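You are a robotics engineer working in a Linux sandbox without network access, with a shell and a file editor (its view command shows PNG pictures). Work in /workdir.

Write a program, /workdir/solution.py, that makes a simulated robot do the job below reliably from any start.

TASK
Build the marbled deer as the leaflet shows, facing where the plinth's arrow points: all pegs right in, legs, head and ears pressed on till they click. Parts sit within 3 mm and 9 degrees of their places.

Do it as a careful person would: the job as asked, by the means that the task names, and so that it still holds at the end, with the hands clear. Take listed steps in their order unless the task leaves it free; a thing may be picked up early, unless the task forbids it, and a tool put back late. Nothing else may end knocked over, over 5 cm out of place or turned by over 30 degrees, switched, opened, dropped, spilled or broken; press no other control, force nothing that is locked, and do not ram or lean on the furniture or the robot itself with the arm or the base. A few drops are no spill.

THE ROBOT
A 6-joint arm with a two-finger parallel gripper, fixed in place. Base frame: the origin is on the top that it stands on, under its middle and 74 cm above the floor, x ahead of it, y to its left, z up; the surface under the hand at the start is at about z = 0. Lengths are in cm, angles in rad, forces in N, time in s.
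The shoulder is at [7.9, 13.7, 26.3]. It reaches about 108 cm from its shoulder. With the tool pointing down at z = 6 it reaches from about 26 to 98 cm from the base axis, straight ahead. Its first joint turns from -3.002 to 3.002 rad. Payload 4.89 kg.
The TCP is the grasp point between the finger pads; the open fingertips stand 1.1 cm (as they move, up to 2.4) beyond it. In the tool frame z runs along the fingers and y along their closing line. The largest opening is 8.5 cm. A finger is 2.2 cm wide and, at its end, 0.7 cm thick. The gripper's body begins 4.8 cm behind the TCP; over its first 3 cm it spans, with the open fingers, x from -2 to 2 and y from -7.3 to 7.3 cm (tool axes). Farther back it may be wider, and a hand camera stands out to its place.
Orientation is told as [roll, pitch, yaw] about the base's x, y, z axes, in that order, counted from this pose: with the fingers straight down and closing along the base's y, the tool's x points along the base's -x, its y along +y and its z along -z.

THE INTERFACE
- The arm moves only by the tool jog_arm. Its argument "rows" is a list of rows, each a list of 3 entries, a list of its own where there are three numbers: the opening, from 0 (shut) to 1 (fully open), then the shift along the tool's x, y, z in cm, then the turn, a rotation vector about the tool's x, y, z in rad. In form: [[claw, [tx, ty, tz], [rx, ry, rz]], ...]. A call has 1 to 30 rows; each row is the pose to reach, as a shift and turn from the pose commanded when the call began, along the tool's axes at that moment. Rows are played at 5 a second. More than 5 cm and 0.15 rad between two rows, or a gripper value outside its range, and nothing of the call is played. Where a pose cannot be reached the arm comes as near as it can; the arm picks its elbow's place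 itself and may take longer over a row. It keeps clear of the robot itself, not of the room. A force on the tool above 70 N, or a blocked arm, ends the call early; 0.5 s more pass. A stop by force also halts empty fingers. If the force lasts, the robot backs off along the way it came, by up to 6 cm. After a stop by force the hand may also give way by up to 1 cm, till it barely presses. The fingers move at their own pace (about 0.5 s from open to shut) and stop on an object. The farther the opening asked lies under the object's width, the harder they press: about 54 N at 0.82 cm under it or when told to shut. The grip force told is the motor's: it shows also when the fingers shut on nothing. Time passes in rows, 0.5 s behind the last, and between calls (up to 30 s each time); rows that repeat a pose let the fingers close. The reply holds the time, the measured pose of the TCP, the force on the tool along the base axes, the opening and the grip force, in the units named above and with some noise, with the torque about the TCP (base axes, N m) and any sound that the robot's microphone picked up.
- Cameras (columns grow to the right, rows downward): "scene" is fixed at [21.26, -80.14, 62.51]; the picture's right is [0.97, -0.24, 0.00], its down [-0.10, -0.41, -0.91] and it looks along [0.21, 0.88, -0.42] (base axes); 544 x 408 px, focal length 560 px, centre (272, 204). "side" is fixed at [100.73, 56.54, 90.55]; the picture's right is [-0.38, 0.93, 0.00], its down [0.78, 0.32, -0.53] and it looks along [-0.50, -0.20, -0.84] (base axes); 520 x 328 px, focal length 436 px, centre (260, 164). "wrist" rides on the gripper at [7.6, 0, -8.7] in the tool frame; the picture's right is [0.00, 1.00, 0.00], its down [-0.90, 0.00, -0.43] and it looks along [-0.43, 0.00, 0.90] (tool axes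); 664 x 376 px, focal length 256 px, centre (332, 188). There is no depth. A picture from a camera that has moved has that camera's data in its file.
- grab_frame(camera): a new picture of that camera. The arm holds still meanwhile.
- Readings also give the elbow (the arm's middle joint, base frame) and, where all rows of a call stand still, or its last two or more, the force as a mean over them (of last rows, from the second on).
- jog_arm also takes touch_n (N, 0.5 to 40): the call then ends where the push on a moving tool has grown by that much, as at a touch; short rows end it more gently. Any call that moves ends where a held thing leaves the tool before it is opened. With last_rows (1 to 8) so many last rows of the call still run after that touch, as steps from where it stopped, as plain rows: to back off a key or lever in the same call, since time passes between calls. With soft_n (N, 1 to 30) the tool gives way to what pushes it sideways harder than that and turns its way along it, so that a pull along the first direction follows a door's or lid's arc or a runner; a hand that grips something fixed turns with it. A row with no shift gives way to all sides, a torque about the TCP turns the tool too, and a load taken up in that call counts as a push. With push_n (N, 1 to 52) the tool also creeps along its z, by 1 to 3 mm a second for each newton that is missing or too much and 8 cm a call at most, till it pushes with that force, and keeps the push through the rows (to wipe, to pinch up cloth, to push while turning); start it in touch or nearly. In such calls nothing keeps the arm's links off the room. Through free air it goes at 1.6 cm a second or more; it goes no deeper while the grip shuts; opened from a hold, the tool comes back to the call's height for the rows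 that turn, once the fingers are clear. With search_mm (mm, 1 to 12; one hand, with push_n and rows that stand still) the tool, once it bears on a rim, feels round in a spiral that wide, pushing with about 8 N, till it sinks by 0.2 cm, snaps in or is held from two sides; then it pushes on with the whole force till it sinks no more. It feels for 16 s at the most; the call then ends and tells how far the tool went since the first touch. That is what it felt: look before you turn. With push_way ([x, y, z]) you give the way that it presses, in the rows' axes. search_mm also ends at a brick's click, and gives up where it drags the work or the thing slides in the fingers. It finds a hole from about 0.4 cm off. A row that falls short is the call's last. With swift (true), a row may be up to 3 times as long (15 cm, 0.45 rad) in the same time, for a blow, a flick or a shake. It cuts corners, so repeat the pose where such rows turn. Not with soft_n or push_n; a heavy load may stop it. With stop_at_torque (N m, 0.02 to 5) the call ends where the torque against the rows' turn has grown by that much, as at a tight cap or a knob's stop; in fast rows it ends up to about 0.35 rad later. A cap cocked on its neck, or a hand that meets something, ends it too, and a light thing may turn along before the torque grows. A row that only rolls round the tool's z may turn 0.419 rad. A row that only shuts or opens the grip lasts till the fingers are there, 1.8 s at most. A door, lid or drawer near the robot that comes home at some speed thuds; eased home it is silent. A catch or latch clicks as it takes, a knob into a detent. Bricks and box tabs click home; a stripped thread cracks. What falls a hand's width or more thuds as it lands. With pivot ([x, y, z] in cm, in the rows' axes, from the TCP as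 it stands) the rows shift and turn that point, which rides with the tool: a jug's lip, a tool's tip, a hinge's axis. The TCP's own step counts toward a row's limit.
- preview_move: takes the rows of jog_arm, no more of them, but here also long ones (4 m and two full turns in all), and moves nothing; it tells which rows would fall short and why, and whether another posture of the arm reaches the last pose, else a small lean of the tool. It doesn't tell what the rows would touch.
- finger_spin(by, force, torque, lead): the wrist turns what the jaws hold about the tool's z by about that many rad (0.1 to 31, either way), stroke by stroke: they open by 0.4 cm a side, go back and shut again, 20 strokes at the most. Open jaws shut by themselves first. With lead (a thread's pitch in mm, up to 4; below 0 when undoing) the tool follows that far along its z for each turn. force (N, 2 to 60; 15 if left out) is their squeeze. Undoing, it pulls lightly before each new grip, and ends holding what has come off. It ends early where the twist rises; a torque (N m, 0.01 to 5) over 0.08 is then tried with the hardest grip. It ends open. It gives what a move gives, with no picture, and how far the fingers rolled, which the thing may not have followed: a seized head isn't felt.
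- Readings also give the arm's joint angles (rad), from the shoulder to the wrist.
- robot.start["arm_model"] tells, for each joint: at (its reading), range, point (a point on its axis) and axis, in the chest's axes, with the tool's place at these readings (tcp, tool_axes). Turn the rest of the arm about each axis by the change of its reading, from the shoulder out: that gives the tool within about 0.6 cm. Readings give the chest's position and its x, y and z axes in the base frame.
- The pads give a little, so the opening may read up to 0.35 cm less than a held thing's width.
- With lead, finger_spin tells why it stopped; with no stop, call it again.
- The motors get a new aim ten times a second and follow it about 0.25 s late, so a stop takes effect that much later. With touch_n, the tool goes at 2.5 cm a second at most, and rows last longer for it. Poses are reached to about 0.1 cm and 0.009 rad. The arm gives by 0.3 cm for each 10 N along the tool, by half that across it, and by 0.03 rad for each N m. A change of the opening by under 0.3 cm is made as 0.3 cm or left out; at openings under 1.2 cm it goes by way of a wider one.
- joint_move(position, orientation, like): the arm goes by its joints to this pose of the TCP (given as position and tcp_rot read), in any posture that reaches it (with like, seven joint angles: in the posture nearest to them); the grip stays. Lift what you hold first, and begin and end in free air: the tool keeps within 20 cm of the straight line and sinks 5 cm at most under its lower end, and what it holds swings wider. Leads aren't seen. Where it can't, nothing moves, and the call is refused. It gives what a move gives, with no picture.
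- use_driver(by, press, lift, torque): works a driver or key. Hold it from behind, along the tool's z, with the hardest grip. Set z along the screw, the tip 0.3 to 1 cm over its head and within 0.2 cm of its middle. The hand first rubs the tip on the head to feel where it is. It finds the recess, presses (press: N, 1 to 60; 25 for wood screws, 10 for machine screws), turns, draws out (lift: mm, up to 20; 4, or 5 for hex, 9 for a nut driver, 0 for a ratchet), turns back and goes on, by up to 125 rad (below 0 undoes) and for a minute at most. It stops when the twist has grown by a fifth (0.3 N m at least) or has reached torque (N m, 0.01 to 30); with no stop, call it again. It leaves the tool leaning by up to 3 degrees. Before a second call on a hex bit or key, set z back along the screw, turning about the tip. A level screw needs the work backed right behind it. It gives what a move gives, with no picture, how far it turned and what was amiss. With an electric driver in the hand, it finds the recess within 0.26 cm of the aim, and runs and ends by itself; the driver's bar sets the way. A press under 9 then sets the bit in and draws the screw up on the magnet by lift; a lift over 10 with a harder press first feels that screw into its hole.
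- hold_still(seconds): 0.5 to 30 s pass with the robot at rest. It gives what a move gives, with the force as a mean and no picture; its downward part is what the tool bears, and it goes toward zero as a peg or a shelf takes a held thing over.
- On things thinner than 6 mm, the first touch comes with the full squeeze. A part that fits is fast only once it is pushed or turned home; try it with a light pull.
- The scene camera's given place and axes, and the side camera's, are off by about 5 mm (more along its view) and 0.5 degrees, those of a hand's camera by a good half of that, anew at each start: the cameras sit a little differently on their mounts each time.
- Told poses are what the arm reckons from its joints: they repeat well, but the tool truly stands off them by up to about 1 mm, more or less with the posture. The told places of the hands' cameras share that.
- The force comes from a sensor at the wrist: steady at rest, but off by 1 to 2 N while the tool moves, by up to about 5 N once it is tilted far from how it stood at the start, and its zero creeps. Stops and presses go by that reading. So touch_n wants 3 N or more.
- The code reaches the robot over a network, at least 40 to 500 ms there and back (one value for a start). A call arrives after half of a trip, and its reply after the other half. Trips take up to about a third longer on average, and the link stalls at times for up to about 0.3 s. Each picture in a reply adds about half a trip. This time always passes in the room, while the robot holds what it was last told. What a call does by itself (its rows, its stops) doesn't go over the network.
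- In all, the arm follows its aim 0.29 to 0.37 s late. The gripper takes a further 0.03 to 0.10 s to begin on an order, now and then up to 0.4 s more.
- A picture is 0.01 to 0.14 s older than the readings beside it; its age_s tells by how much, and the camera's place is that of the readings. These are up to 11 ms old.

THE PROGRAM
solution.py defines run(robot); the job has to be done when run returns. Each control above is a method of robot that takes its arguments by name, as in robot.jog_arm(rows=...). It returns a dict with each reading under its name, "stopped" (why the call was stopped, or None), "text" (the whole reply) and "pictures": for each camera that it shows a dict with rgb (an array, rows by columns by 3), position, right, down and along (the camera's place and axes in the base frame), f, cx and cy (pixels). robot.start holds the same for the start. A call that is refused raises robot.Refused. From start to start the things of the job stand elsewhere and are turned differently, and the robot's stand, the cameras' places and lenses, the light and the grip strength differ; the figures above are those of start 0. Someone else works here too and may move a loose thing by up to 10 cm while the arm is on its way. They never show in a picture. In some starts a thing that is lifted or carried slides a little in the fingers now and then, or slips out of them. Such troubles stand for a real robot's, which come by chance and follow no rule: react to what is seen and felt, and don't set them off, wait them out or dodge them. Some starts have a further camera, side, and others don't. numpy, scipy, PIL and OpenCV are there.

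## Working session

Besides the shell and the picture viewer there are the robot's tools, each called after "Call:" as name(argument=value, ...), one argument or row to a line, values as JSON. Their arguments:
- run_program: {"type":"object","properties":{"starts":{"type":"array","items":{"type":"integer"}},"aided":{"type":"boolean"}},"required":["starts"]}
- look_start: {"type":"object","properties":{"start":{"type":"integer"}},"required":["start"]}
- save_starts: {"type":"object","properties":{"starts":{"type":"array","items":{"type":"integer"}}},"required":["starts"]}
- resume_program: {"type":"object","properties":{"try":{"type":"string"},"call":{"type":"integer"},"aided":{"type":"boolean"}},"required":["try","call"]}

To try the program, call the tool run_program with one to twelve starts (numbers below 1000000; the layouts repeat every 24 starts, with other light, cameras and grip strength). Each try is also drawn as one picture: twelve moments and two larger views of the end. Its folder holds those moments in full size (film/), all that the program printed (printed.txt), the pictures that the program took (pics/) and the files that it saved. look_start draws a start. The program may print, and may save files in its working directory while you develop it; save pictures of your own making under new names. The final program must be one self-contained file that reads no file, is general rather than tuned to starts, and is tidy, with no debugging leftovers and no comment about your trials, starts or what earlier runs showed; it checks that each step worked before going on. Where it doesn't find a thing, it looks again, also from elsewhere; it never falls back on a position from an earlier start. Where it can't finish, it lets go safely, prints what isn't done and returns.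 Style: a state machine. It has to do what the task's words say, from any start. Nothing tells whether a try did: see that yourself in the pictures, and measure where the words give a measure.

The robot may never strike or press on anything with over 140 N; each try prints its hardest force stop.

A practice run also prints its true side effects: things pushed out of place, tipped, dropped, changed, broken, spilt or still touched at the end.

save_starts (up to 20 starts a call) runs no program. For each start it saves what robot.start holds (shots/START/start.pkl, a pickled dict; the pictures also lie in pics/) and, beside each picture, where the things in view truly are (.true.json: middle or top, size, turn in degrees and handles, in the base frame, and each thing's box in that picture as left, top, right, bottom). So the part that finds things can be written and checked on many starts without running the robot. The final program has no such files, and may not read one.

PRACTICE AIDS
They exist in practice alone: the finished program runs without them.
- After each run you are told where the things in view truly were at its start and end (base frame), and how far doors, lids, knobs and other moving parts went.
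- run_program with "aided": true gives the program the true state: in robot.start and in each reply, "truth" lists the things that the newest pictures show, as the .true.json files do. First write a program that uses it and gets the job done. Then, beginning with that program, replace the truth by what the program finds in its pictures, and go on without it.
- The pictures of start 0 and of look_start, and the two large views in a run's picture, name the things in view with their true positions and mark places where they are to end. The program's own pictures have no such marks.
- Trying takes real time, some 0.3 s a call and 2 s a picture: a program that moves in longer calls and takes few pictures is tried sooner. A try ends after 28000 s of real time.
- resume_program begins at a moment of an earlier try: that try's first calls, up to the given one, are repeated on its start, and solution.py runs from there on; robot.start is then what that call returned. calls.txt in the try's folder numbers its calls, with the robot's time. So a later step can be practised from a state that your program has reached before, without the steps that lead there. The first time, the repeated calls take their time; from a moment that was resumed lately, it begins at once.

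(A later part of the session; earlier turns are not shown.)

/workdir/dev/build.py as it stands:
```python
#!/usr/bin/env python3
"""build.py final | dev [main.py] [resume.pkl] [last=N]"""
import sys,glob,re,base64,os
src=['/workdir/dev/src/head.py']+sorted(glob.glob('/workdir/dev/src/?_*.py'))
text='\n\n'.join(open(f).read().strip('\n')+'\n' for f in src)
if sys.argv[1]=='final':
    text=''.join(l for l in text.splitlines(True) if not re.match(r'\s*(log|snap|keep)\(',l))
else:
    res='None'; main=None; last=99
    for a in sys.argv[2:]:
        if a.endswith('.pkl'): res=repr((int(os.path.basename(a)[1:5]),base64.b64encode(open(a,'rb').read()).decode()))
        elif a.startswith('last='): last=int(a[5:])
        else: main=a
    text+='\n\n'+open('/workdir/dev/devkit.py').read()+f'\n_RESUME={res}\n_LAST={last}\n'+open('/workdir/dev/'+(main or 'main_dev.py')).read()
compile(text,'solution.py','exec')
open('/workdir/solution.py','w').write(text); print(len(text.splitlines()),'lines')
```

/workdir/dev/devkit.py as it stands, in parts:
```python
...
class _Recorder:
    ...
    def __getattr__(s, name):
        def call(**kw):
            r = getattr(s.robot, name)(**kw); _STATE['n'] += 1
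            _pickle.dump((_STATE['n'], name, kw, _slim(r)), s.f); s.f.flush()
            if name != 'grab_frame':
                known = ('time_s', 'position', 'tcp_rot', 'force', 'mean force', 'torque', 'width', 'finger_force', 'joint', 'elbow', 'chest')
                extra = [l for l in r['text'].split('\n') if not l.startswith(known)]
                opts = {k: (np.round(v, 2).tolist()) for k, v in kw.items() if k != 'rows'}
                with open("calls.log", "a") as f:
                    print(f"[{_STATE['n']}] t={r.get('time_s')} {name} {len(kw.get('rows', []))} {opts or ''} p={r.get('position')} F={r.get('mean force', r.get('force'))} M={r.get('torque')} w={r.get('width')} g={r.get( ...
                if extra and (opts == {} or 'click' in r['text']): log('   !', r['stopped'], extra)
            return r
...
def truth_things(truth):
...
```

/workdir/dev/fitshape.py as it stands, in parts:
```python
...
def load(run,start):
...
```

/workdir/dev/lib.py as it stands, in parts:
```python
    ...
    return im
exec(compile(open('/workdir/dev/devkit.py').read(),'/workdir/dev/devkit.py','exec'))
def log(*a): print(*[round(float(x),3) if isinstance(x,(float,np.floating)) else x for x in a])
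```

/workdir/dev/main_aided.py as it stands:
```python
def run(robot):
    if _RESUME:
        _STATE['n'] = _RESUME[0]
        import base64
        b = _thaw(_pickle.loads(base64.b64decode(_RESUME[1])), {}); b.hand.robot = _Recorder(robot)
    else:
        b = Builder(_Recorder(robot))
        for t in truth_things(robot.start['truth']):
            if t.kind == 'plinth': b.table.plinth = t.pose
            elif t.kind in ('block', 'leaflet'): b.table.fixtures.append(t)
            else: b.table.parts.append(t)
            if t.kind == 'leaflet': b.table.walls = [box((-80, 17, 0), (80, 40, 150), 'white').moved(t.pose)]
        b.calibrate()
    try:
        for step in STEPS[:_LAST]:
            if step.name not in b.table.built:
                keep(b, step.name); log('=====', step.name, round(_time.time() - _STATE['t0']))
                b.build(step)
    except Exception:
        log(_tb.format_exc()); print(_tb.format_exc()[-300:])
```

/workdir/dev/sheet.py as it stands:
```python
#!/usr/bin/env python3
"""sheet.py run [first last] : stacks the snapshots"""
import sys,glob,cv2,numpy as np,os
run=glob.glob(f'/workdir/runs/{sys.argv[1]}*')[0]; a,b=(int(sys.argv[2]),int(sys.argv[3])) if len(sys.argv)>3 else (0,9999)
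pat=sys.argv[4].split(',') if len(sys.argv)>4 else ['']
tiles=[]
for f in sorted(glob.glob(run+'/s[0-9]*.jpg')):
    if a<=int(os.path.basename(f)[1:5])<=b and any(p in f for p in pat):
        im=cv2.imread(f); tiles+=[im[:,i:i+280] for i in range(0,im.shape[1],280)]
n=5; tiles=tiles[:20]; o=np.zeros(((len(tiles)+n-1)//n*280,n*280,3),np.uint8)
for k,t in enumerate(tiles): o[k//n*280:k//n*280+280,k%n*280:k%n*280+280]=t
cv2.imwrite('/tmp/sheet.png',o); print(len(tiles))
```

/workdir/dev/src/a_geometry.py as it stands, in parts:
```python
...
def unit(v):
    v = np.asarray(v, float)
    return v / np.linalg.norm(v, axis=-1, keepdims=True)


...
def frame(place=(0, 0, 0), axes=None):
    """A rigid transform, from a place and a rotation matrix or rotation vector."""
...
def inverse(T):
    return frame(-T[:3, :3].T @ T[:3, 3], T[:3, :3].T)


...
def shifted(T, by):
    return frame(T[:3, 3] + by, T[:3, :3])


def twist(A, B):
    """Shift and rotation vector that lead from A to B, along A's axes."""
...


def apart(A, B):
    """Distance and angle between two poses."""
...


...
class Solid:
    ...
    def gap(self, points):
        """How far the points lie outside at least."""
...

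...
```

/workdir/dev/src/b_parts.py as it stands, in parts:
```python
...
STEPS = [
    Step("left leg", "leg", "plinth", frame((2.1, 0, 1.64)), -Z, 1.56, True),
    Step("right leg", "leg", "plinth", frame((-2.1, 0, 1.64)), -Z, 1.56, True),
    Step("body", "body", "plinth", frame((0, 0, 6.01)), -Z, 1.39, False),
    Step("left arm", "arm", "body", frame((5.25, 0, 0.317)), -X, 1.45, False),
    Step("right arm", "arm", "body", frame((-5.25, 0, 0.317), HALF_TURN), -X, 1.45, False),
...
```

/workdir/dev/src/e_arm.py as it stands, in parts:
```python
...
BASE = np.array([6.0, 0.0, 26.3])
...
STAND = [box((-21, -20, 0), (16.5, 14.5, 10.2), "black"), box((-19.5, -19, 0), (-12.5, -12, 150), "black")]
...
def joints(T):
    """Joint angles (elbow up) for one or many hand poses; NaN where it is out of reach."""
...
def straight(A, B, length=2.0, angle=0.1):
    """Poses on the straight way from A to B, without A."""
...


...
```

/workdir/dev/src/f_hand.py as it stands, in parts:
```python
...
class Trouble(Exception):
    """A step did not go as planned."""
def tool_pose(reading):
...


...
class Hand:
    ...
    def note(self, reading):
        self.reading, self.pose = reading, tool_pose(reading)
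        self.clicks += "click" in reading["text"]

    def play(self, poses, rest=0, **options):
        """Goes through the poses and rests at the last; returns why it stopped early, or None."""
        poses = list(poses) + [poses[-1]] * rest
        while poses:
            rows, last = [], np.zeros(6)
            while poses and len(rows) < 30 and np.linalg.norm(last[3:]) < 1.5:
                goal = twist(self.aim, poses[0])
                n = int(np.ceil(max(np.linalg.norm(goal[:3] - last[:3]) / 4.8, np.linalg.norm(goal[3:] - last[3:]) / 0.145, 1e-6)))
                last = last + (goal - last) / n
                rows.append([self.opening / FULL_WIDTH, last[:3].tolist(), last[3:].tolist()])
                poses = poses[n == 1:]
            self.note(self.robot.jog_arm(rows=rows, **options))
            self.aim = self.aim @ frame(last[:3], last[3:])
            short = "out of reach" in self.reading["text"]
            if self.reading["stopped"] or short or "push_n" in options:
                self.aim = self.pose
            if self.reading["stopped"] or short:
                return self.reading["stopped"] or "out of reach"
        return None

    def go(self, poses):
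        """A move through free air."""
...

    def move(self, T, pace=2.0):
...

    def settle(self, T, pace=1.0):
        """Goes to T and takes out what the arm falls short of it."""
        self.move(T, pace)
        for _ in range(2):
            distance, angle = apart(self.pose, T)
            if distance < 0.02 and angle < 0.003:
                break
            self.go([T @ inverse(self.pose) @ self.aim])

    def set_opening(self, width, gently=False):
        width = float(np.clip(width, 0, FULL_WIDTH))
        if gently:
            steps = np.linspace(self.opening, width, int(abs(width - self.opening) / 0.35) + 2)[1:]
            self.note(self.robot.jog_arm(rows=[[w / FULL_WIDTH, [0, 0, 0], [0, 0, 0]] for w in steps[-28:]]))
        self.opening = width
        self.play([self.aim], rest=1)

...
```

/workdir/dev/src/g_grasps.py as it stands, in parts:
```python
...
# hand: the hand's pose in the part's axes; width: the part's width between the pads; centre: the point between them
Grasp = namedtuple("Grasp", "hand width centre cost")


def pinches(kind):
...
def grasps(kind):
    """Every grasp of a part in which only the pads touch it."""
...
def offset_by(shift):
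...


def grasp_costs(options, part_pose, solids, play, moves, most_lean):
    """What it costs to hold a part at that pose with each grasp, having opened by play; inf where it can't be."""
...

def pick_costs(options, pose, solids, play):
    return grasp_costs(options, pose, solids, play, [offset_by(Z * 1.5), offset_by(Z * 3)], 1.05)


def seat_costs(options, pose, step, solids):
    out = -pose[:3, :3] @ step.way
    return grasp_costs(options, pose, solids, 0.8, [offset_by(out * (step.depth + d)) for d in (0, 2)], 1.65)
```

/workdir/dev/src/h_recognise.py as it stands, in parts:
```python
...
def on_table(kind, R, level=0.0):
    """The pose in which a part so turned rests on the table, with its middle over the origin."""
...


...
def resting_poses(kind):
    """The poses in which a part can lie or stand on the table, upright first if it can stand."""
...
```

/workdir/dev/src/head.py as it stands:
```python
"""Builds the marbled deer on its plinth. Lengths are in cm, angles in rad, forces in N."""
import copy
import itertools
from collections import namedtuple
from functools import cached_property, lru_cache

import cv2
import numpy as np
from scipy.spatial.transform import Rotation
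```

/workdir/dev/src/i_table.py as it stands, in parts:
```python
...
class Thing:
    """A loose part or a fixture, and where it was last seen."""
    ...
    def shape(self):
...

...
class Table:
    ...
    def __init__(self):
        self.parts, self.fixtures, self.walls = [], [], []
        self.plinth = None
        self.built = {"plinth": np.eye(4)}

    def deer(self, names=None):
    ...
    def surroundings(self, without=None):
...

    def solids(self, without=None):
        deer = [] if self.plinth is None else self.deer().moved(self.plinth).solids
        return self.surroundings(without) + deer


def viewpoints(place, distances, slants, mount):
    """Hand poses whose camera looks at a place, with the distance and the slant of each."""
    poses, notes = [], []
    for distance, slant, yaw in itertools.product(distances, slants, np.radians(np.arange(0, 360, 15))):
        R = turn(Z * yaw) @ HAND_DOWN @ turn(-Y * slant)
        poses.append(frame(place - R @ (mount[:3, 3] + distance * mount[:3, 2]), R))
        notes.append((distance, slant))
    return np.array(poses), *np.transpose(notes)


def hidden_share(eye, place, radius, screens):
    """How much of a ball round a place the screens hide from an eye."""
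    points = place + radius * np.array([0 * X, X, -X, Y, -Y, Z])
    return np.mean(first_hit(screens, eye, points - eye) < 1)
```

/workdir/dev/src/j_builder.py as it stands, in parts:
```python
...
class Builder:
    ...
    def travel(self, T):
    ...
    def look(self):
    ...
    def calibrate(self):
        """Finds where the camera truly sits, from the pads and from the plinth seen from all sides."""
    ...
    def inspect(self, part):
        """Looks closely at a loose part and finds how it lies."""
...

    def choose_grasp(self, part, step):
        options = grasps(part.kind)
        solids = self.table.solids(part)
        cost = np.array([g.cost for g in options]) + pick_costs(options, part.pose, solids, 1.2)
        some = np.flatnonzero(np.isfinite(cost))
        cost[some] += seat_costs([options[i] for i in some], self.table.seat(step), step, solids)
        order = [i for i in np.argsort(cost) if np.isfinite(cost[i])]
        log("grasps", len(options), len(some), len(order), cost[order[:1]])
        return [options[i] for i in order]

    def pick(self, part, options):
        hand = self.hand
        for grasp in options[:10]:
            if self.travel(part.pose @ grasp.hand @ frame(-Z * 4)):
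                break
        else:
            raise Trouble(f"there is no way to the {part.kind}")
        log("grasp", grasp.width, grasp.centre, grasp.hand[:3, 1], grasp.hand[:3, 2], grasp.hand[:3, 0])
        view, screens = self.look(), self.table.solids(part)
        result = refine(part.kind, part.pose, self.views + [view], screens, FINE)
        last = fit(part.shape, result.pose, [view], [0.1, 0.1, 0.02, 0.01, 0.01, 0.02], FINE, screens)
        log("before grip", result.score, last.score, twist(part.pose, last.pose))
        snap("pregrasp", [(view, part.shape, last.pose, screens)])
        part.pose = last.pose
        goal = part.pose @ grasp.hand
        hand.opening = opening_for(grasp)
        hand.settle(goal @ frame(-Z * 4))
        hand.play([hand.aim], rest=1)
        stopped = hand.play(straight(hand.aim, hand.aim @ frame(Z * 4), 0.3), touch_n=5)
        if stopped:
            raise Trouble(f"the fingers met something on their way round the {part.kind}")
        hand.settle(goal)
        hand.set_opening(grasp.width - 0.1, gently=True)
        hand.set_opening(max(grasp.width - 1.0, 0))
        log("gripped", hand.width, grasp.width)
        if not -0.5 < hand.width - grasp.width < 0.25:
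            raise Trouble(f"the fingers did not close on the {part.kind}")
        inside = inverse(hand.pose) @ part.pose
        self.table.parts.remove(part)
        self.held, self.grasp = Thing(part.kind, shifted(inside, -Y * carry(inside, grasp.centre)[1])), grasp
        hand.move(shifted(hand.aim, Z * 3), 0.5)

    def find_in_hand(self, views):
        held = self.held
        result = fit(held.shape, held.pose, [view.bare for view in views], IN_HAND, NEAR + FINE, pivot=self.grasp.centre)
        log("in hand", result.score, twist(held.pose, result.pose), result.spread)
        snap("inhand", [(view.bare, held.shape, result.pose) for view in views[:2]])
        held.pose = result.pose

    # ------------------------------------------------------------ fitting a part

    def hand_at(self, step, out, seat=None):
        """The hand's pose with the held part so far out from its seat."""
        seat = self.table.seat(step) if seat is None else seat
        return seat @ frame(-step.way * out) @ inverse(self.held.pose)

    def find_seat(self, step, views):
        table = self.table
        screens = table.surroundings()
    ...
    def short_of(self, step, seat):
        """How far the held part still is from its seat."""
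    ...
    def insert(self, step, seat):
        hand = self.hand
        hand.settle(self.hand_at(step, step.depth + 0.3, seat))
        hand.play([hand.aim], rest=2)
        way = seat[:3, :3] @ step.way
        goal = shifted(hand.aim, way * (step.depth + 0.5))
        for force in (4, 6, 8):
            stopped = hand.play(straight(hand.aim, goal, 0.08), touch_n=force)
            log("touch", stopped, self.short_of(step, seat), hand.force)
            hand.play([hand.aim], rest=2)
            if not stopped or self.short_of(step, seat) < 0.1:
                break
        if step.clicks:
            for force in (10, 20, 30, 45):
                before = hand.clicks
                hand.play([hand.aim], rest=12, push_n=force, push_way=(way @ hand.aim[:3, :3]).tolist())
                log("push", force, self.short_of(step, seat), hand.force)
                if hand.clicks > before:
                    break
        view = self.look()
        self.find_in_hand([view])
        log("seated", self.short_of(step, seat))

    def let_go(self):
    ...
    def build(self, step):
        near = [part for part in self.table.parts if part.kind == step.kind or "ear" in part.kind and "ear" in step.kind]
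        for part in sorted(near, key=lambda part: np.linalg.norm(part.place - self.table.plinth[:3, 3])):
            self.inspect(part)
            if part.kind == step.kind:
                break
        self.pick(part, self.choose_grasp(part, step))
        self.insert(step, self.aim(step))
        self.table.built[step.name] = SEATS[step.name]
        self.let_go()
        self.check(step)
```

View /tmp/sheet.png

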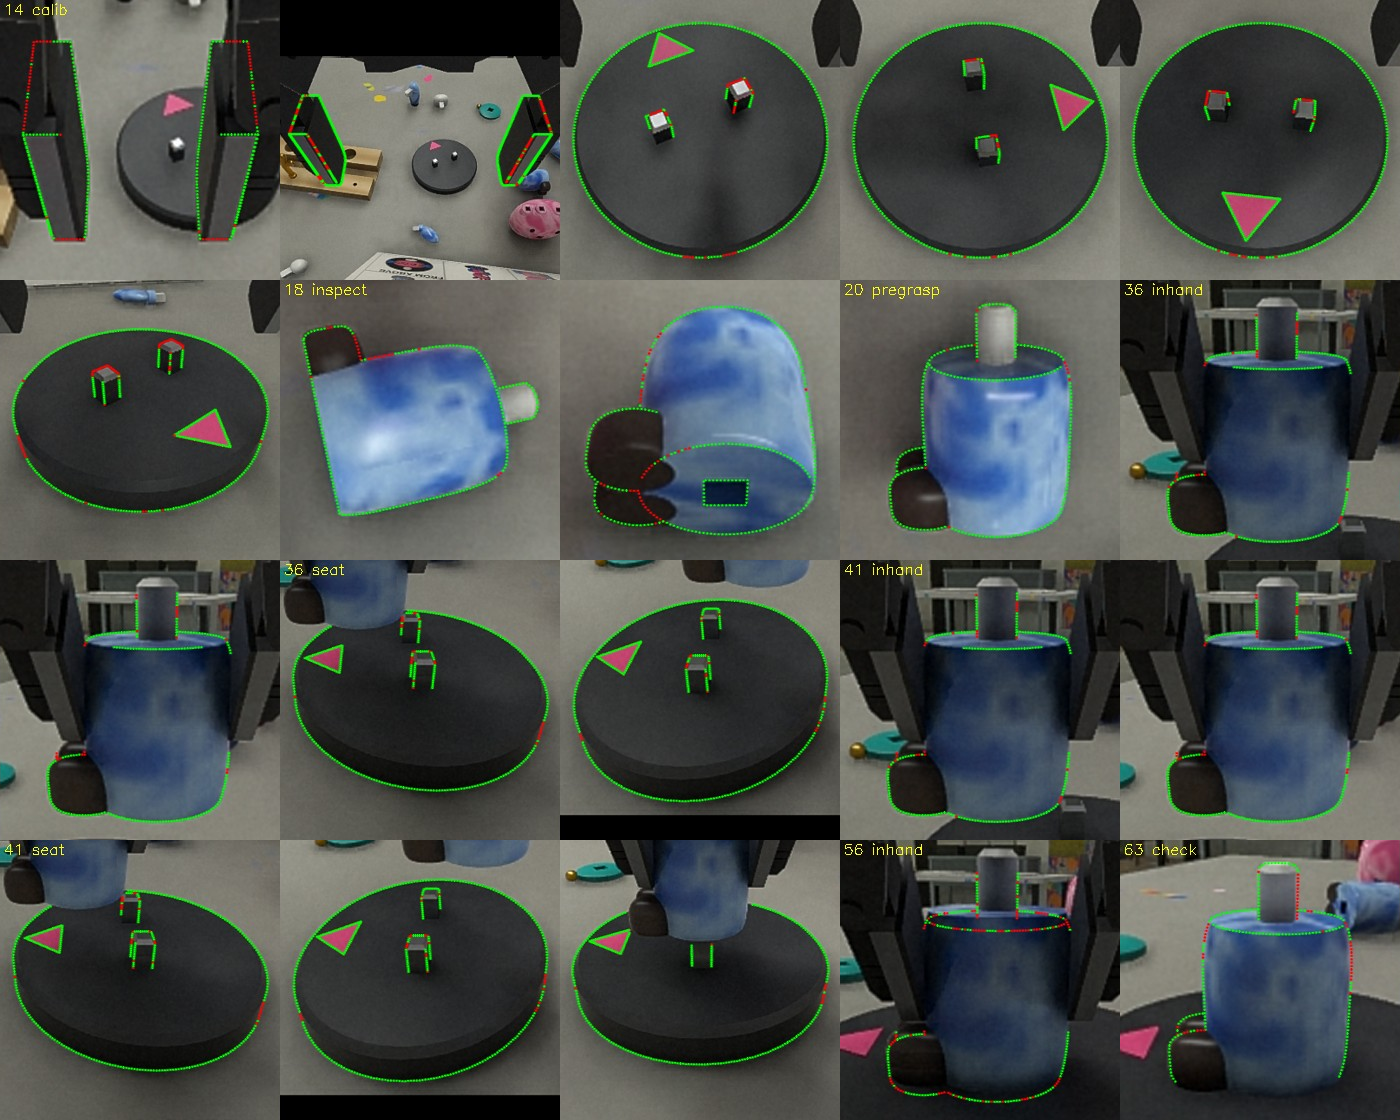

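```bash
cd /workdir/dev; cat >> lib.py <<'E'
def replies(run):
    d=glob.glob(f'/workdir/runs/{run}*')[0]; out=[]
    with open(d+'/replies.pkl','rb') as f:
        while True:
            try: out.append(pickle.load(f))
            except EOFError: break
    return d,out
E
cat > t.py <<'E'
from lib import *
d,R=replies('008')
aim=tool_pose(R[0][3]); last=aim
for n,name,kw,r in R[1:47]:
    if name=='grab_frame': continue
    row=kw['rows'][-1]; a0=aim; aim=aim@frame(row[1],row[2]); P=tool_pose(r)
    print(n,len(kw['rows']),'step',(aim[:3,3]-a0[:3,3]).round(2),'err',(P[:3,3]-aim[:3,3]).round(2),(twist(aim,P)[3:]*1000).round(),'dq',((joints(P)-joints(aim))*1000).round(1),'move q',((joints(aim)-joints(a0))*1000).round())
E
python3 t.py
```

```text
1 2 step [0. 0. 0.] err [-0.03  0.   -0.02] [0. 0. 0.] dq [0.5 0.3 0.2 0.4 0.  0.5] move q [0. 0. 0. 0. 0. 0.]
3 2 step [0. 0. 0.] err [-0.03  0.   -0.03] [0. 0. 0.] dq [0.5 0.4 0.3 0.7 0.  0.5] move q [0. 0. 0. 0. 0. 0.]
5 15 step [ 21.62  -4.1  -19.28] err [-0.03 -0.01  0.04] [0. 0. 0.] dq [ 0.4 -1.1  0.3 -0.7  0.   0.4] move q [-385.  209.  298.  507.    0. -385.]
7 20 step [-0.37  0.06  0.  ] err [0.04 0.02 0.02] [-2. -2.  1.] dq [-1.6 -0.3  0.2  1.  -2.6 -0.7] move q [    7.    -0.     1.     0.    -0. -1507.]
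8 5 step [-0.08  0.01  0.  ] err [0.04 0.   0.02] [-2. -2.  2.] dq [-1.9 -0.5  0.2 -0.  -2.8 -0.3] move q [   1.   -0.    0.    0.    0. -317.]
10 20 step [ 0.04 -0.38  0.  ] err [0.01 0.03 0.  ] [-4. -2.  1.] dq [ 0.5  1.3 -4.3 -7.4  0.8  1.8] move q [   -4.    -6.    11.     5.    -0. -1517.]
11 5 step [ 0.01 -0.08  0.  ] err [ 0.03 -0.01 -0.03] [-3. -2.  0.] dq [ 0.   1.2 -2.4 -4.6  1.3  0. ] move q [  -1.   -1.    2.    1.    0. -319.]
13 9 step [ 2.97 -0.65 -0.69] err [0.03 0.06 0.01] [-2.  3. -0.] dq [ 1.6  0.8 -3.4 -2.4  3.3  1.4] move q [-251.   51.  -38. -212. -451.  483.]
15 9 step [ -8.29 -14.83  -0.28] err [-0.03  0.02 -0.03] [ 5. -2.  3.] dq [-1.1  0.8  3.5  8.7 -3.1  1.7] move q [ 203. -282.  503.  446.  451.  255.]
17 18 step [ 0.63 -0.73  0.01] err [-0.02  0.07  0.03] [ 1.  2. -2.] dq [ 3.7 -0.7 -3.  -4.1  3.1  1.4] move q [-117.   19.  185.  410. -142. 1207.]
19 20 step [ 0.54  5.25 -2.31] err [0.03 0.05 0.03] [1. 3. 2.] dq [ 0.3  2.  -4.  -4.8  1.2  3.1] move q [  285.   496. -1014. -1641.   404.   412.]
21 1 step [ 0.09  0.04 -0.04] err [ 0.02  0.01 -0.  ] [-2.  1.  1.] dq [-0.8  1.  -1.4 -1.9 -1.   1.1] move q [ -5.   5.  -7.  -9.  -6. -18.]
22 2 step [0. 0. 0.] err [ 0.01  0.01 -0.  ] [-2.  1.  1.] dq [-0.7  0.9 -1.4 -2.  -1.1  1.1] move q [0. 0. 0. 0. 0. 0.]
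23 14 step [-0.03 -3.25 -2.34] err [ 0.04  0.08 -0.03] [-2.  1.  1.] dq [-0.8  2.7 -4.1 -2.9 -1.   1.1] move q [-17.  -8. 110. 106.  13. -11.]
24 1 step [ 0.  0. -0.] err [ 0.03  0.08 -0.02] [-2.  1.  1.] dq [-0.7  2.5 -4.  -3.  -1.1  1.2] move q [0. 0. 0. 0. 0. 0.]
25 1 step [-0.03 -0.08  0.02] err [-0.01  0.04 -0.06] [-4.  2.  2.] dq [-1.   3.1 -3.5 -3.4 -2.5  2.6] move q [ 1. -2.  4.  3.  1. -1.]
26 1 step [0.04 0.05 0.03] err [-0.03  0.01  0.02] [-6.  4.  3.] dq [-1.3  2.  -3.6 -6.1 -3.8  3.9] move q [ 0. -1. -1.  0.  1. -1.]
27 4 step [0. 0. 0.] err [-0.    0.02  0.02] [-2.  4.  1.] dq [-0.5  2.1 -3.6 -5.5 -1.3  1.9] move q [0. 0. 0. 0. 0. 0.]
28 2 step [0. 0. 0.] err [-0.    0.02  0.02] [-2.  4.  1.] dq [-0.5  2.1 -3.6 -5.5 -1.3  1.9] move q [0. 0. 0. 0. 0. 0.]
29 2 step [0. 0. 0.] err [-0.    0.03  0.02] [-2.  4.  1.] dq [-0.5  2.2 -3.9 -5.7 -1.3  2. ] move q [0. 0. 0. 0. 0. 0.]
30 6 step [0. 0. 3.] err [-0.02 -0.    0.02] [-2.  4.  1.] dq [-0.3  1.8 -2.8 -5.1 -1.5  2.1] move q [  0. -56.   0. -56.   0.   0.]
31 20 step [ 1.   10.8   3.89] err [0.03 0.01 0.01] [-0. -4. -3.] dq [ 0.8 -0.4  0.7  1.5  2.9 -3.3] move q [  76.   32. -254.  -56.   55. 1508.]
32 21 step [ 1.87  6.75 -0.35] err [0.02 0.05 0.03] [ 0. -3.  0.] dq [ 0.2  2.2 -4.6 -5.2  0.8  1.4] move q [  28.   54. -110.  105.   74. 1314.]
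33 2 step [2.75 1.21 0.5 ] err [-0.01 -0.01  0.03] [ 0. -3.  0.] dq [ 0.4  0.9 -2.2 -4.2  0.8  1.6] move q [-32.  22. -56. -22.  18. -29.]
35 4 step [-5.49 -2.42  2.51] err [ 0.    0.05 -0.01] [ 2. -3.  2.] dq [ 0.   2.9 -4.9 -5.4 -0.3  2.9] move q [ 66. -89.  89. -23. -37.  60.]
37 3 step [ 2.79  1.13 -2.86] err [ 0.02  0.08 -0.01] [-4. -0.  0.] dq [ 1.2  0.8 -0.9  1.7  3.2  0.6] move q [-42.  61. -31.  44.   0. -17.]
38 2 step [ 0.  -0.  -1.5] err [0.03 0.1  0.05] [-4. -0.  0.] dq [ 1.2  0.4 -2.   0.2  3.3  0.5] move q [-0. 21.  6. 27.  0. -0.]
39 1 step [-0.03 -0.1  -0.05] err [-0.01  0.05 -0.01] [4. 2. 1.] dq [-1.   1.1 -2.8 -2.  -3.6  0.6] move q [-1. -0.  2. -0. -3. -1.]
40 1 step [0.03 0.04 0.06] err [0.03 0.06 0.04] [-1.  2.  2.] dq [-0.4 -0.6 -0.3  1.6 -0.5  0.2] move q [ 2. -1.  1.  2.  7. -0.]
42 1 step [-0.01  0.05 -0.2 ] err [ 0.05 -0.01  0.02] [-2.  2.  2.] dq [-0.4 -1.9  3.   4.2  1.4  0.2] move q [-0.  4. -2.  2. -2. -0.]
43 1 step [-0.05  0.01 -0.02] err [0.01 0.02 0.03] [-6.  3.  2.] dq [ 1.2 -2.6  4.4  7.   3.3  0.8] move q [ 0.  2. -3. -4. -1. -0.]
44 1 step [ 0.05 -0.03 -0.01] err [-0.02  0.05  0.04] [-1.  5. -2.] dq [-0.2 -2.6  2.8  5.7 -1.8 -4.1] move q [-2.  1. -1. -3. -2. -1.]
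45 3 step [0. 0. 0.] err [-0.01  0.05  0.04] [-3.  5. -2.] dq [ 0.3 -3.   3.8  7.3 -0.3 -4.2] move q [0. 0. 0. 0. 0. 0.]
46 26 step [ 0.   -0.   -2.06] err [ 0.07 -0.01  1.63] [-2.  3. -2.] dq [ -0.9 -25.7  -0.3 -21.6   0.5  -4.3] move q [-0. 30.  6. 35.  0. -0.]
```

```bash
cd /workdir/dev; python3 - <<'E'
import re
p='src/f_hand.py'; s=open(p).read()
s=s.replace('''self.clicks += "click" in reading["text"]''','''heard = reading["text"].partition("heard:")[2]
        self.clicks += "snap" in heard or "click" in heard''')
s=s.replace('''            self.aim = self.aim @ frame(last[:3], last[3:])
            short = "out of reach" in self.reading["text"]
            if self.reading["stopped"] or short or "push_n" in options:
                self.aim = self.pose
            if self.reading["stopped"] or short:
                return self.reading["stopped"] or "out of reach"
''','''            stopped = self.reading["stopped"] or ("out of reach" if "out of reach" in self.reading["text"] else None)
            if stopped and "on the row's line" in stopped:
                way = self.aim[:3, :3] @ unit(last[:3])
                self.aim = shifted(self.aim, way * ((self.pose - self.aim)[:3, 3] @ way))
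            elif stopped or "push_n" in options:
                self.aim = self.pose
            else:
                self.aim = self.aim @ frame(last[:3], last[3:])
            if stopped:
                return stopped
''')
s=s.replace('''        """Goes to T and takes out what the arm falls short of it."""
        self.move(T, pace)
        for _ in range(2):
            distance, angle = apart(self.pose, T)
            if distance < 0.02 and angle < 0.003:
                break
            self.go([T @ inverse(self.pose) @ self.aim])
''','''        """Goes to T and takes out what the arm falls short of it."""
        self.move(T, pace)
        distance, angle = apart(self.pose, T)
        if distance > 0.08 or angle > 0.012:
            self.go([T @ inverse(self.pose) @ self.aim])

    def feel(self, shift, force, pace):
        """Moves straight by the shift until it meets that force; returns whether it did."""
        return self.play(straight(self.aim, shifted(self.aim, shift), pace), touch_n=force) is not None

    def rest(self):
        """The force on the tool as it stands still."""
        self.play([self.aim], rest=2)
        return np.array(self.reading.get("mean force", self.reading["force"]))
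''')
open(p,'w').write(s)

p='src/g_grasps.py'; s=open(p).read()
s+='''

def ranked(options, costs, most=None):
    """The grasps that can be, cheapest first, with their costs; of like grasps only the best."""
    best = {}
    for i in np.argsort(costs)[:np.isfinite(costs).sum()]:
        best.setdefault(options[i].hand[:3, :3].round(2).tobytes(), options[i]._replace(cost=costs[i]))
    return list(best.values())[:most]


def own_costs(options):
    return np.array([grasp.cost for grasp in options])


def direct_grasps(part, seat, step, solids):
    """The grasps with which a part can be picked and put straight at its seat."""
    options = grasps(part.kind)
    costs = own_costs(options) + pick_costs(options, part.pose, solids)
    some = np.flatnonzero(np.isfinite(costs))
    if len(some):
        costs[some] += seat_costs([options[i] for i in some], seat, step, solids)
    return ranked(options, costs)


def stopover(part, seat, step, spots, solids):
    """Where to set a part down for a new grasp: the cost, that pose, and the grasps that take it there."""
    options = grasps(part.kind)
    firsts = ranked(options, own_costs(options) + pick_costs(options, part.pose, solids), 120)
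    seconds = ranked(options, own_costs(options) + seat_costs(options, seat, step, solids), 120)
    best = (np.inf, None, [])
    if firsts and seconds:
        rests = resting_poses(part.kind)[:4]
        if part.pose[2, 2] < 0.99 and (part.shape.points @ part.pose[2, :3]).min() + part.pose[2, 3] < 0.3:
            rests = rests + [on_table(part.kind, part.pose[:3, :3])]
        for spot, rest, yaw in itertools.product(spots, rests, np.radians(np.arange(0, 360, 45))):
            pose = frame(spot, Z * yaw) @ rest
            there = own_costs(firsts) + pick_costs(firsts, pose, solids)
            if there.min() < best[0]:
                onward = min((own_costs(seconds) + pick_costs(seconds, pose, solids)).min(), 14 - 4 * pose[2, 2])
                if there.min() + onward < best[0]:
                    best = (there.min() + onward, pose, ranked(firsts, there))
    return best
'''
s=s.replace('''def pick_costs(options, pose, solids, play):
    return grasp_costs(options, pose, solids, play, [''','''def pick_costs(options, pose, solids):
    return grasp_costs(options, pose, solids, PICK_PLAY, [''')
s=s.replace('''solids, 0.8, [offset_by(out''','''solids, RELEASE_PLAY, [offset_by(out''')
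s=s.replace('''Grasp = namedtuple("Grasp", "hand width centre cost")
''','''Grasp = namedtuple("Grasp", "hand width centre cost")
PICK_PLAY, RELEASE_PLAY = 1.2, 0.8
''')
open(p,'w').write(s)

p='src/i_table.py'; s=open(p).read()
s=s.replace('''        self.plinth = None
''','''        self.plinth = None
        self.known_top = []
''')
s=s.replace('''        return self.surroundings(without) + deer
''','''        return self.surroundings(without) + deer

    def free_spots(self, without=None, count=2):
        """Roomy places within easy reach, on the part of the table where things have been seen to lie."""
        hull = cv2.convexHull(np.array(self.known_top, np.float32)[:, :2].copy())
        (left, near), (right, far) = hull.min((0, 1)), hull.max((0, 1))
        spots = np.array([(x, y, 0) for x in np.arange(left, right, 2) for y in np.arange(near, far, 2)
                          if cv2.pointPolygonTest(hull, (float(x), float(y)), True) > -3])
        room = np.min([solid.gap(spots + 2 * Z) for solid in self.solids(without) + STAND], 0)
        tall = np.min([solid.gap(spots + 15 * Z) for solid in self.solids(without) + STAND], 0)
        merit = np.minimum(room, 10) + 0.3 * np.minimum(tall, 22) - 0.4 * np.maximum(np.abs(np.linalg.norm(spots[:, :2] - BASE[:2], axis=1) - 60) - 12, 0)
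        chosen = []
        for i in np.argsort(-merit):
            if len(chosen) < count and room[i] > 4.5 and all(np.linalg.norm(spots[i] - other) > 10 for other in chosen):
                chosen.append(spots[i])
        return chosen
''')
open(p,'w').write(s)

p='src/j_builder.py'; s=open(p).read()
a=s.index('    def choose_grasp'); b=s.index('    def pick(')
s=s[:a]+s[b:]
s=s.replace('''        hand.play([hand.aim], rest=1)
        stopped = hand.play(straight(hand.aim, hand.aim @ frame(Z * 4), 0.3), touch_n=5)
        if stopped:''','''        if hand.feel(goal[:3, 2] * 4, 6, 0.25):''')
s=s.replace('''        hand.settle(goal)
        hand.set_opening(grasp.width - 0.1, gently=True)
        hand.set_opening(max(grasp.width - 1.0, 0))
''','''        hand.set_opening(max(grasp.width - 1.0, 0), gently=True)
''')
s=s.replace('''    # ------------------------------------------------------------ fitting a part
''','''    def set_down(self, pose):
        hand, held = self.hand, self.held
        if not self.travel(shifted(pose @ inverse(held.pose), Z * 2.5)):
            raise Trouble(f"there is no way to set the {held.kind} down")
        self.find_in_hand([self.look()])
        hand.settle(shifted(pose @ inverse(held.pose), Z * 0.5))
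        touched = hand.feel(-Z * 0.8, 3.5, 0.06)
        part = Thing(held.kind, hand.pose @ held.pose)
        log("set down", touched, twist(pose, part.pose))
        self.table.parts.append(part)
        self.let_go()
        return part

    # ------------------------------------------------------------ fitting a part
''')
s=s.replace('''        self.pick(part, self.choose_grasp(part, step))
''','''        for _ in range(3):
            seat, solids = self.table.seat(step), self.table.solids(part)
            options = direct_grasps(part, seat, step, solids)
            log("direct", len(options), [g.cost for g in options[:1]])
            if options and options[0].cost < 5:
                break
            cost, pose, firsts = stopover(part, seat, step, self.table.free_spots(part), solids)
            log("stopover", cost, pose[:3, 3], pose[2, :3], len(firsts))
            if options and options[0].cost < cost + 1:
                break
            self.pick(part, firsts)
            part = self.set_down(pose)
            self.inspect(part)
        self.pick(part, options)
''')
s=s.replace('''        hand.play([hand.aim], rest=2)
        way = seat''','''        base = hand.rest()
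        way = seat''')
s=s.replace('''            log("touch", stopped, self.short_of(step, seat), hand.force)
            hand.play([hand.aim], rest=2)
''','''            log("touch", bool(stopped), self.short_of(step, seat), (hand.rest() - base) @ seat[:3, :3])
''')
s=s.replace('''            for force in (10, 20, 30, 45):
                before = hand.clicks
''','''            for force in (20, 30, 37, 44, 51):
''').replace('''        base = hand.rest()
''','''        base, before = hand.rest(), hand.clicks
''').replace('''log("push", force, self.short_of(step, seat), hand.force)''','''log("push", force, self.short_of(step, seat), (hand.force - base) @ seat[:3, :3])''')
open(p,'w').write(s)
p='main_aided.py'; s=open(p).read()
s=s.replace("        b.calibrate()","        b.table.known_top = [p.place for p in b.table.parts]\n        b.calibrate()")
open(p,'w').write(s)
p='devkit.py'; s=open(p).read()
s=s.replace("""known = ('time_s',""","""known = ('stopped in', 'time_s',""").replace("{r['stopped'] or ''} {extra or ''}","{(r['stopped'] or '')[:60]} {extra or ''}").replace("if extra and (opts == {} or 'click' in r['text']): log('   !', r['stopped'], extra)","if extra or r['stopped'] and not opts: log('   !', (r['stopped'] or '')[:80], extra)")
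open(p,'w').write(s)
E
cat > t.py <<'E'
from lib import *
d,R=replies('008')
b=_t=globals()['_thaw'](pickle.load(open(d+'/k0063_right_leg.pkl','rb')),{})
tb=b.table; tb.known_top=[p.place for p in tb.parts]
part=[p for p in tb.parts if p.kind=='leg'][0]; part.pose=part.pose@frame([-2.835,-0.306,3.429],[1.244,1.155,1.16])
t=time.time(); print(tb.free_spots(part),time.time()-t)
c,p,f=stopover(part,tb.seat(STEPS[1]),STEPS[1],tb.free_spots(part),tb.solids(part)); print(c,p,len(f),f[0],time.time()-t)
E
python3 t.py; python3 build.py dev main_aided.py
```

```text
1668 lines
Traceback (most recent call last):
  File "/workdir/dev/t.py", line 3, in <module>
    b=_t=globals()['_thaw'](pickle.load(open(d+'/k0063_right_leg.pkl','rb')),{})
         ~~~~~~~~~^^^^^^^^^
KeyError: '_thaw'
```

Call:
run_program(
  starts=[4],
  aided=true,
)

```text
start 4: the program ran to its end; ended at 274 s after 126 calls; force stops 0; side effects: none; picture: runs/009_start4/film.png
truly, at the start (base frame, cm): deer plinth middle [17.6, 55.7, 1.6], turned 114.0 degrees; deer body middle [21.0, 20.6, 4.6], turned -28.0 degrees; bell collar middle [33.9, 44.7, 0.6], turned 147.0 degrees; deer antler middle [13.2, 79.1, 4.3], turned 81.0 degrees; deer arm middle [-12.5, 89.8, 2.7], turned -1.0 degrees; deer antler middle [14.0, 83.6, 4.3], turned -99.0 degrees; deer arm middle [35.9, 62.4, 2.7], turned -39.0 degrees; deer muzzle middle [35.5, 55.7, 1.3], turned 94.0 degrees; deer tail middle [-3.3, 80.4, 1.0], turned -147.0 degrees; deer leg middle [12.9, 39.9, 1.6], turned 90.0 degrees; deer leg middle [20.7, 30.1, 1.6], turned -136.0 degrees; deer head middle [4.4, 40.8, 3.4], turned -94.0 degrees; deer ear middle [2.9, 59.5, 0.5], turned 3.0 degrees; deer ear middle [11.9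, 90.3, 0.5], turned -42.0 degrees; leaflet middle [-12.6, 47.8, 13.3], turned 83.0 degrees; parts block middle [16.8, 80.9, 1.2], turned 81.0 degrees
truly, at the end (base frame, cm): deer plinth middle [17.6, 55.7, 1.6], turned 114.0 degrees; deer body middle [28.0, 13.6, 4.6], turned -26.0 degrees; bell collar middle [33.9, 44.7, 0.6], turned 147.0 degrees; deer antler middle [13.2, 79.1, 4.3], turned 81.0 degrees; deer arm middle [-12.5, 89.8, 2.7], turned -1.0 degrees; deer antler middle [14.0, 83.6, 4.3], turned -99.0 degrees; deer arm middle [35.9, 62.4, 2.7], turned -39.0 degrees; deer muzzle middle [35.5, 55.7, 1.3], turned 94.0 degrees; deer tail middle [-3.3, 80.4, 1.0], turned -147.0 degrees; deer leg middle [17.2, 57.8, 4.5], turned 112.0 degrees; deer leg middle [18.9, 54.0, 4.5], turned 111.0 degrees; deer head middle [4.4, 40.8, 3.4], turned -94.0 degrees; deer ear middle [2.9, 59.5, 0.5], turned 3.0 degrees; leaflet middle [-12.6, 47.8, 13.3], turned 83.0 degrees
  b.build(step)
    ~~~~~~~^^^^^^
  File "solution.py", line 1565, in build
    self.pick(part, options)
    ~~~~~~~~~^^^^^^^^^^^^^^^
  File "solution.py", line 1430, in pick
    raise Trouble(f"the fingers did not close on the {part.kind}")
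<run_path>.Trouble: the fingers did not close on the body
```

```bash
cd /workdir/runs/009_start4; sed -n '/right leg/,$p' log.txt | grep -v '^ '; python3 /workdir/dev/sheet.py 009 60 200 inspect,pregrasp,check; tail -12 calls.log | cut -c1-200; sed -i 's/^for f in \[.head.\]/import types\n&/' /workdir/dev/lib.py; echo "thaw=lambda p:_thaw(pickle.load(open(p,'rb')),{})" >> /workdir/dev/lib.py
```

```text
[51] ===== right leg 74
[55] inspect leg 0.879 [-2.849 -0.27   3.421  1.245  1.154  1.159]
[55] direct 0 []
[55] stopover 1.857 [19.164 40.338  2.028] [ 0.997 -0.004 -0.072] 6
[57] grasp 4.026 [0.  0.  2.7] [0. 1. 0.] [-1.  0. -0.] [-0.  0.  1.]
[58] before grip 0.936 0.967 [-0.017 -0.022  0.014 -0.001 -0.002  0.015]
[63] gripped 3.88 4.026
[67] in hand 0.906 [-0.061  0.001  0.024 -0.001  0.008 -0.001] [0.03  0.012 0.054 0.035 0.008 0.006]
[70] set down True [-0.291  0.052 -0.057  0.005 -0.001 -0.006]
[78] inspect leg 0.943 [-0.071 -0.285 -0.086  0.002  0.038 -0.149]
[78] direct 4 [np.float64(2.264492277410353)]
[80] grasp 4.026 [0.  0.  2.7] [-0. -1. -0.] [-0.643  0.    -0.766] [ 0.766  0.    -0.643]
[81] before grip 0.96 0.972 [-0.009 -0.046  0.03  -0.004 -0.002  0.006]
[85] gripped 3.85 4.026
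[92] in hand 0.937 [ 0.086 -0.033 -0.077 -0.003  0.008  0.03 ] [0.022 0.011 0.03  0.008 0.005 0.008]
[92] deer 0.936 [ 0.042 -0.003  0.023 -0.001  0.003  0.001]
[96] in hand 0.846 [ 0.001 -0.007 -0.001  0.     0.001 -0.001] [0.02  0.009 0.028 0.008 0.005 0.008]
[96] deer 0.928 [ 0.004 -0.004 -0.007 -0.     0.     0.   ]
[100] touch True 1.415 [-1.541  0.076  0.821]
[102] touch True 1.369 [-0.701 -0.155  0.256]
[104] touch True 0.316 [-0.059 -0.38   0.579]
[105] push 20 0.052 [-4.856  0.07  17.522]
[106] push 30 0.029 [-6.939  1.914 27.013]
[107]    !  ['heard: snap']
[107] push 37 -0.087 [-8.498  3.205 36.306]
[108] in hand 0.404 [-0.012 -0.     0.013  0.007 -0.     0.009] [0.042 0.014 0.048 0.022 0.012 0.025]
[108] seated -0.042
[115] deer 0.951 [-0.021 -0.011 -0.02   0.001 -0.001  0.   ]
[115] CHECK right leg 0.909 [-0.071 -0.04  -0.033 -0.005  0.004  0.005] [0.03  0.048 0.021 0.009 0.007 0.022]
[115] ===== body 183
[119] inspect body 0.058 [ 0.054 -0.042 -0.036  0.     0.    -0.026]
[119] direct 29 [np.float64(0.07339273099421859)]
[120] grasp 1.21 [0.  0.  8.3] [1. 0. 0.] [ 0.    -0.174 -0.985] [ 0.     0.985 -0.174]
[121] before grip 0.046 0.021 [ 0.016  0.    -0.005 -0.001  0.     0.006]
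[126] gripped 0.21 1.21
[126] Traceback (most recent call last):
<run_path>.Trouble: the fingers did not close on the body

8
[110] t=241.6 jog_arm 2  p=[18.03, 54.86, 5.67] F=[-0.54, 0.22, 2.18] M=[0.09, 0.04, 0.03] w=4.83 g=0.0  
[111] t=244.0 jog_arm 7  p=[17.04, 57.25, 7.6] F=[1.1, -0.1, 1.8] M=[0.11, 0.18, -0.11] w=4.83 g=0.1  
[112] t=245.5 jog_arm 2  p=[17.03, 57.24, 7.59] F=[0.85, -0.19, 1.84] M=[0.14, 0.14, -0.08] w=8.5 g=0.0  
[114] t=248.3 jog_arm 7  p=[19.81, 57.44, 10.92] F=[0.6, 0.9, 1.2] M=[-0.07, 0.08, -0.04] w=8.5 g=0.1  
[116] t=253.3 jog_arm 17  p=[22.46, 21.76, 11.59] F=[0.0, 0.7, 1.3] M=[-0.06, -0.01, 0.0] w=8.5 g=0.2  
[118] t=257.3 jog_arm 13  p=[20.78, 22.36, 11.63] F=[0.4, 0.6, 1.8] M=[-0.04, 0.07, -0.02] w=8.5 g=0.1  
[120] t=261.4 jog_arm 10  p=[21.6, 21.35, 13.52] F=[-0.7, 0.1, 0.8] M=[-0.01, -0.11, 0.01] w=8.5 g=0.0  
[122] t=263.6 jog_arm 1  p=[21.65, 21.35, 13.49] F=[-0.7, 0.6, 0.3] M=[-0.09, -0.1, 0.01] w=2.45 g=0.1  
[123] t=264.9 jog_arm 1  p=[21.46, 21.33, 13.4] F=[-0.2, 0.5, 0.8] M=[-0.06, -0.03, 0.02] w=2.45 g=0.0  
[124] t=269.2 jog_arm 17 {'touch_n': 6} p=[21.15, 20.69, 9.51] F=[-0.3, 0.8, 1.5] M=[-0.09, -0.05, 0.03] w=2.45 g=0.2  
[125] t=272.3 jog_arm 7  p=[21.16, 20.7, 9.5] F=[-0.72, 0.6, 1.53] M=[-0.06, -0.14, 0.04] w=0.21 g=0.0  
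[126] t=273.6 jog_arm 2  p=[21.16, 20.7, 9.51] F=[-0.73, 0.63, 1.49] M=[-0.04, -0.14, 0.05] w=0.21 g=0.1  
```

View /tmp/sheet.png

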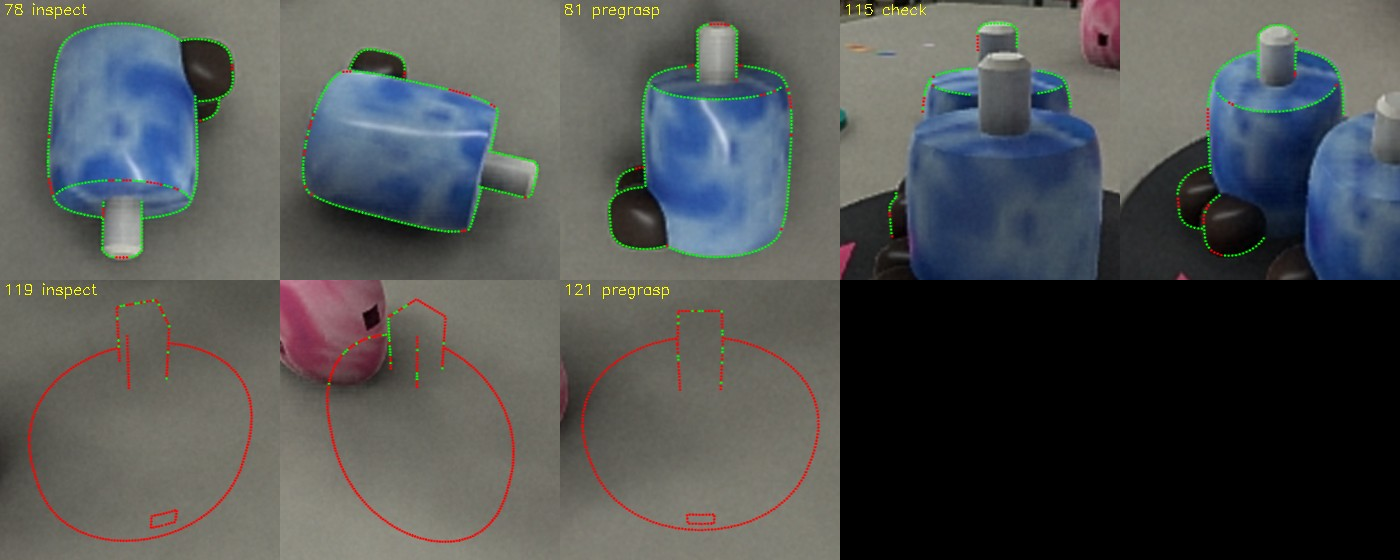

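```bash
cd /workdir/dev; cat > t.py <<'E'
from lib import *
d,R=replies('009')
last=None
for n,name,kw,r in R:
    b=[t['centre'] for t in r.get('truth',[]) if t['name']=='deer body']
    if (b!=last and b) or 50<n<66 : print(n,name,r.get('position'),r.get('time_s'),b)
    last=b or last
E
python3 t.py
python3 - <<'E'
p='/workdir/dev/main_aided.py'; s=open(p).read()
s=s.replace("                b.build(step)","""                for cam in ('side', 'scene'):
                    for t in truth_things(b.hand.robot.grab_frame(camera=cam)['truth']):
                        same = [p for p in b.table.parts if p.kind == t.kind]
                        if len(same) == 1 and t.kind in ('body', 'head', 'tail', 'collar', 'muzzle'): same[0].pose = t.pose
                b.build(step)""")
open(p,'w').write(s)
E
python3 build.py dev main_aided.py /workdir/runs/009_start4/k0115_body.pkl
```

```text
0 start [-3.77, 59.94, 27.52] 0.0 [[21.0, 20.6, 4.6]]
51 grab_frame None None [[21.0, 20.6, 4.6]]
52 jog_arm [21.48, 29.84, 7.34] 113.5 [[21.0, 20.6, 4.6]]
53 grab_frame None None [[21.0, 20.6, 4.6]]
54 jog_arm [21.04, 30.71, 7.33] 119.1 [[21.0, 20.6, 4.6]]
55 grab_frame None None [[21.0, 20.6, 4.6]]
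56 jog_arm [20.43, 30.41, 9.96] 126.8 [[21.0, 20.6, 4.6]]
57 jog_arm [20.21, 30.41, 6.77] 131.4 [[21.0, 20.6, 4.6]]
58 grab_frame None None [[21.0, 20.6, 4.6]]
59 jog_arm [20.19, 30.41, 6.76] 133.0 [[21.0, 20.6, 4.6]]
60 jog_arm [20.07, 30.37, 6.6] 134.1 [[21.0, 20.6, 4.6]]
61 jog_arm [20.31, 30.5, 2.59] 138.4 [[21.0, 20.6, 4.6]]
62 jog_arm [20.32, 30.51, 2.61] 140.8 [[21.0, 20.6, 4.6]]
63 jog_arm [20.32, 30.51, 2.61] 142.1 [[21.0, 20.6, 4.6]]
64 jog_arm [20.33, 30.51, 5.59] 144.5 [[21.0, 20.6, 4.6]]
65 jog_arm [21.16, 38.27, 5.4] 149.4 [[21.0, 20.6, 4.6]]
116 jog_arm [22.46, 21.76, 11.59] 253.3 [[28.0, 13.6, 4.6]]
1672 lines
```

Call:
resume_program(
  try="009_start4",
  call=115,
  aided=true,
)

```text
start 4: the program ran to its end; ended at 280 s after 14 calls; force stops 0; side effects: none; picture: runs/010_start4/film.png
truly, at the start (base frame, cm): deer plinth middle [17.6, 55.7, 1.6], turned 114.0 degrees; deer body middle [21.0, 20.6, 4.6], turned -28.0 degrees; bell collar middle [33.9, 44.7, 0.6], turned 147.0 degrees; deer antler middle [13.2, 79.1, 4.3], turned 81.0 degrees; deer arm middle [-12.5, 89.8, 2.7], turned -1.0 degrees; deer antler middle [14.0, 83.6, 4.3], turned -99.0 degrees; deer arm middle [35.9, 62.4, 2.7], turned -39.0 degrees; deer muzzle middle [35.5, 55.7, 1.3], turned 94.0 degrees; deer tail middle [-3.3, 80.4, 1.0], turned -147.0 degrees; deer leg middle [12.9, 39.9, 1.6], turned 90.0 degrees; deer leg middle [20.7, 30.1, 1.6], turned -136.0 degrees; deer head middle [4.4, 40.8, 3.4], turned -94.0 degrees; deer ear middle [2.9, 59.5, 0.5], turned 3.0 degrees; deer ear middle [11.9, 90.3, 0.5], turned -42.0 degrees; leaflet middle [-12.6, 47.8, 13.3], turned 83.0 degrees; parts block middle [16.8, 80.9, 1.2], turned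 81.0 degrees
truly, at the end (base frame, cm): deer plinth middle [17.6, 55.7, 1.6], turned 114.0 degrees; deer body middle [28.0, 13.5, 4.6], turned -25.0 degrees; bell collar middle [33.9, 44.7, 0.6], turned 147.0 degrees; deer antler middle [13.2, 79.1, 4.3], turned 81.0 degrees; deer arm middle [-12.5, 89.8, 2.7], turned -1.0 degrees; deer antler middle [14.0, 83.6, 4.3], turned -99.0 degrees; deer arm middle [35.9, 62.4, 2.7], turned -39.0 degrees; deer muzzle middle [35.5, 55.7, 1.3], turned 94.0 degrees; deer leg middle [17.2, 57.8, 4.5], turned 112.0 degrees; deer leg middle [18.9, 54.0, 4.5], turned 111.0 degrees; deer head middle [4.4, 40.8, 3.4], turned -94.0 degrees; deer ear middle [2.9, 59.5, 0.5], turned 3.0 degrees; leaflet middle [-12.6, 47.8, 13.3], turned 83.0 degrees
  b.build(step)
    ~~~~~~~^^^^^^
  File "solution.py", line 1565, in build
    self.pick(part, options)
    ~~~~~~~~~^^^^^^^^^^^^^^^
  File "solution.py", line 1430, in pick
    raise Trouble(f"the fingers did not close on the {part.kind}")
<run_path>.Trouble: the fingers did not close on the body
```

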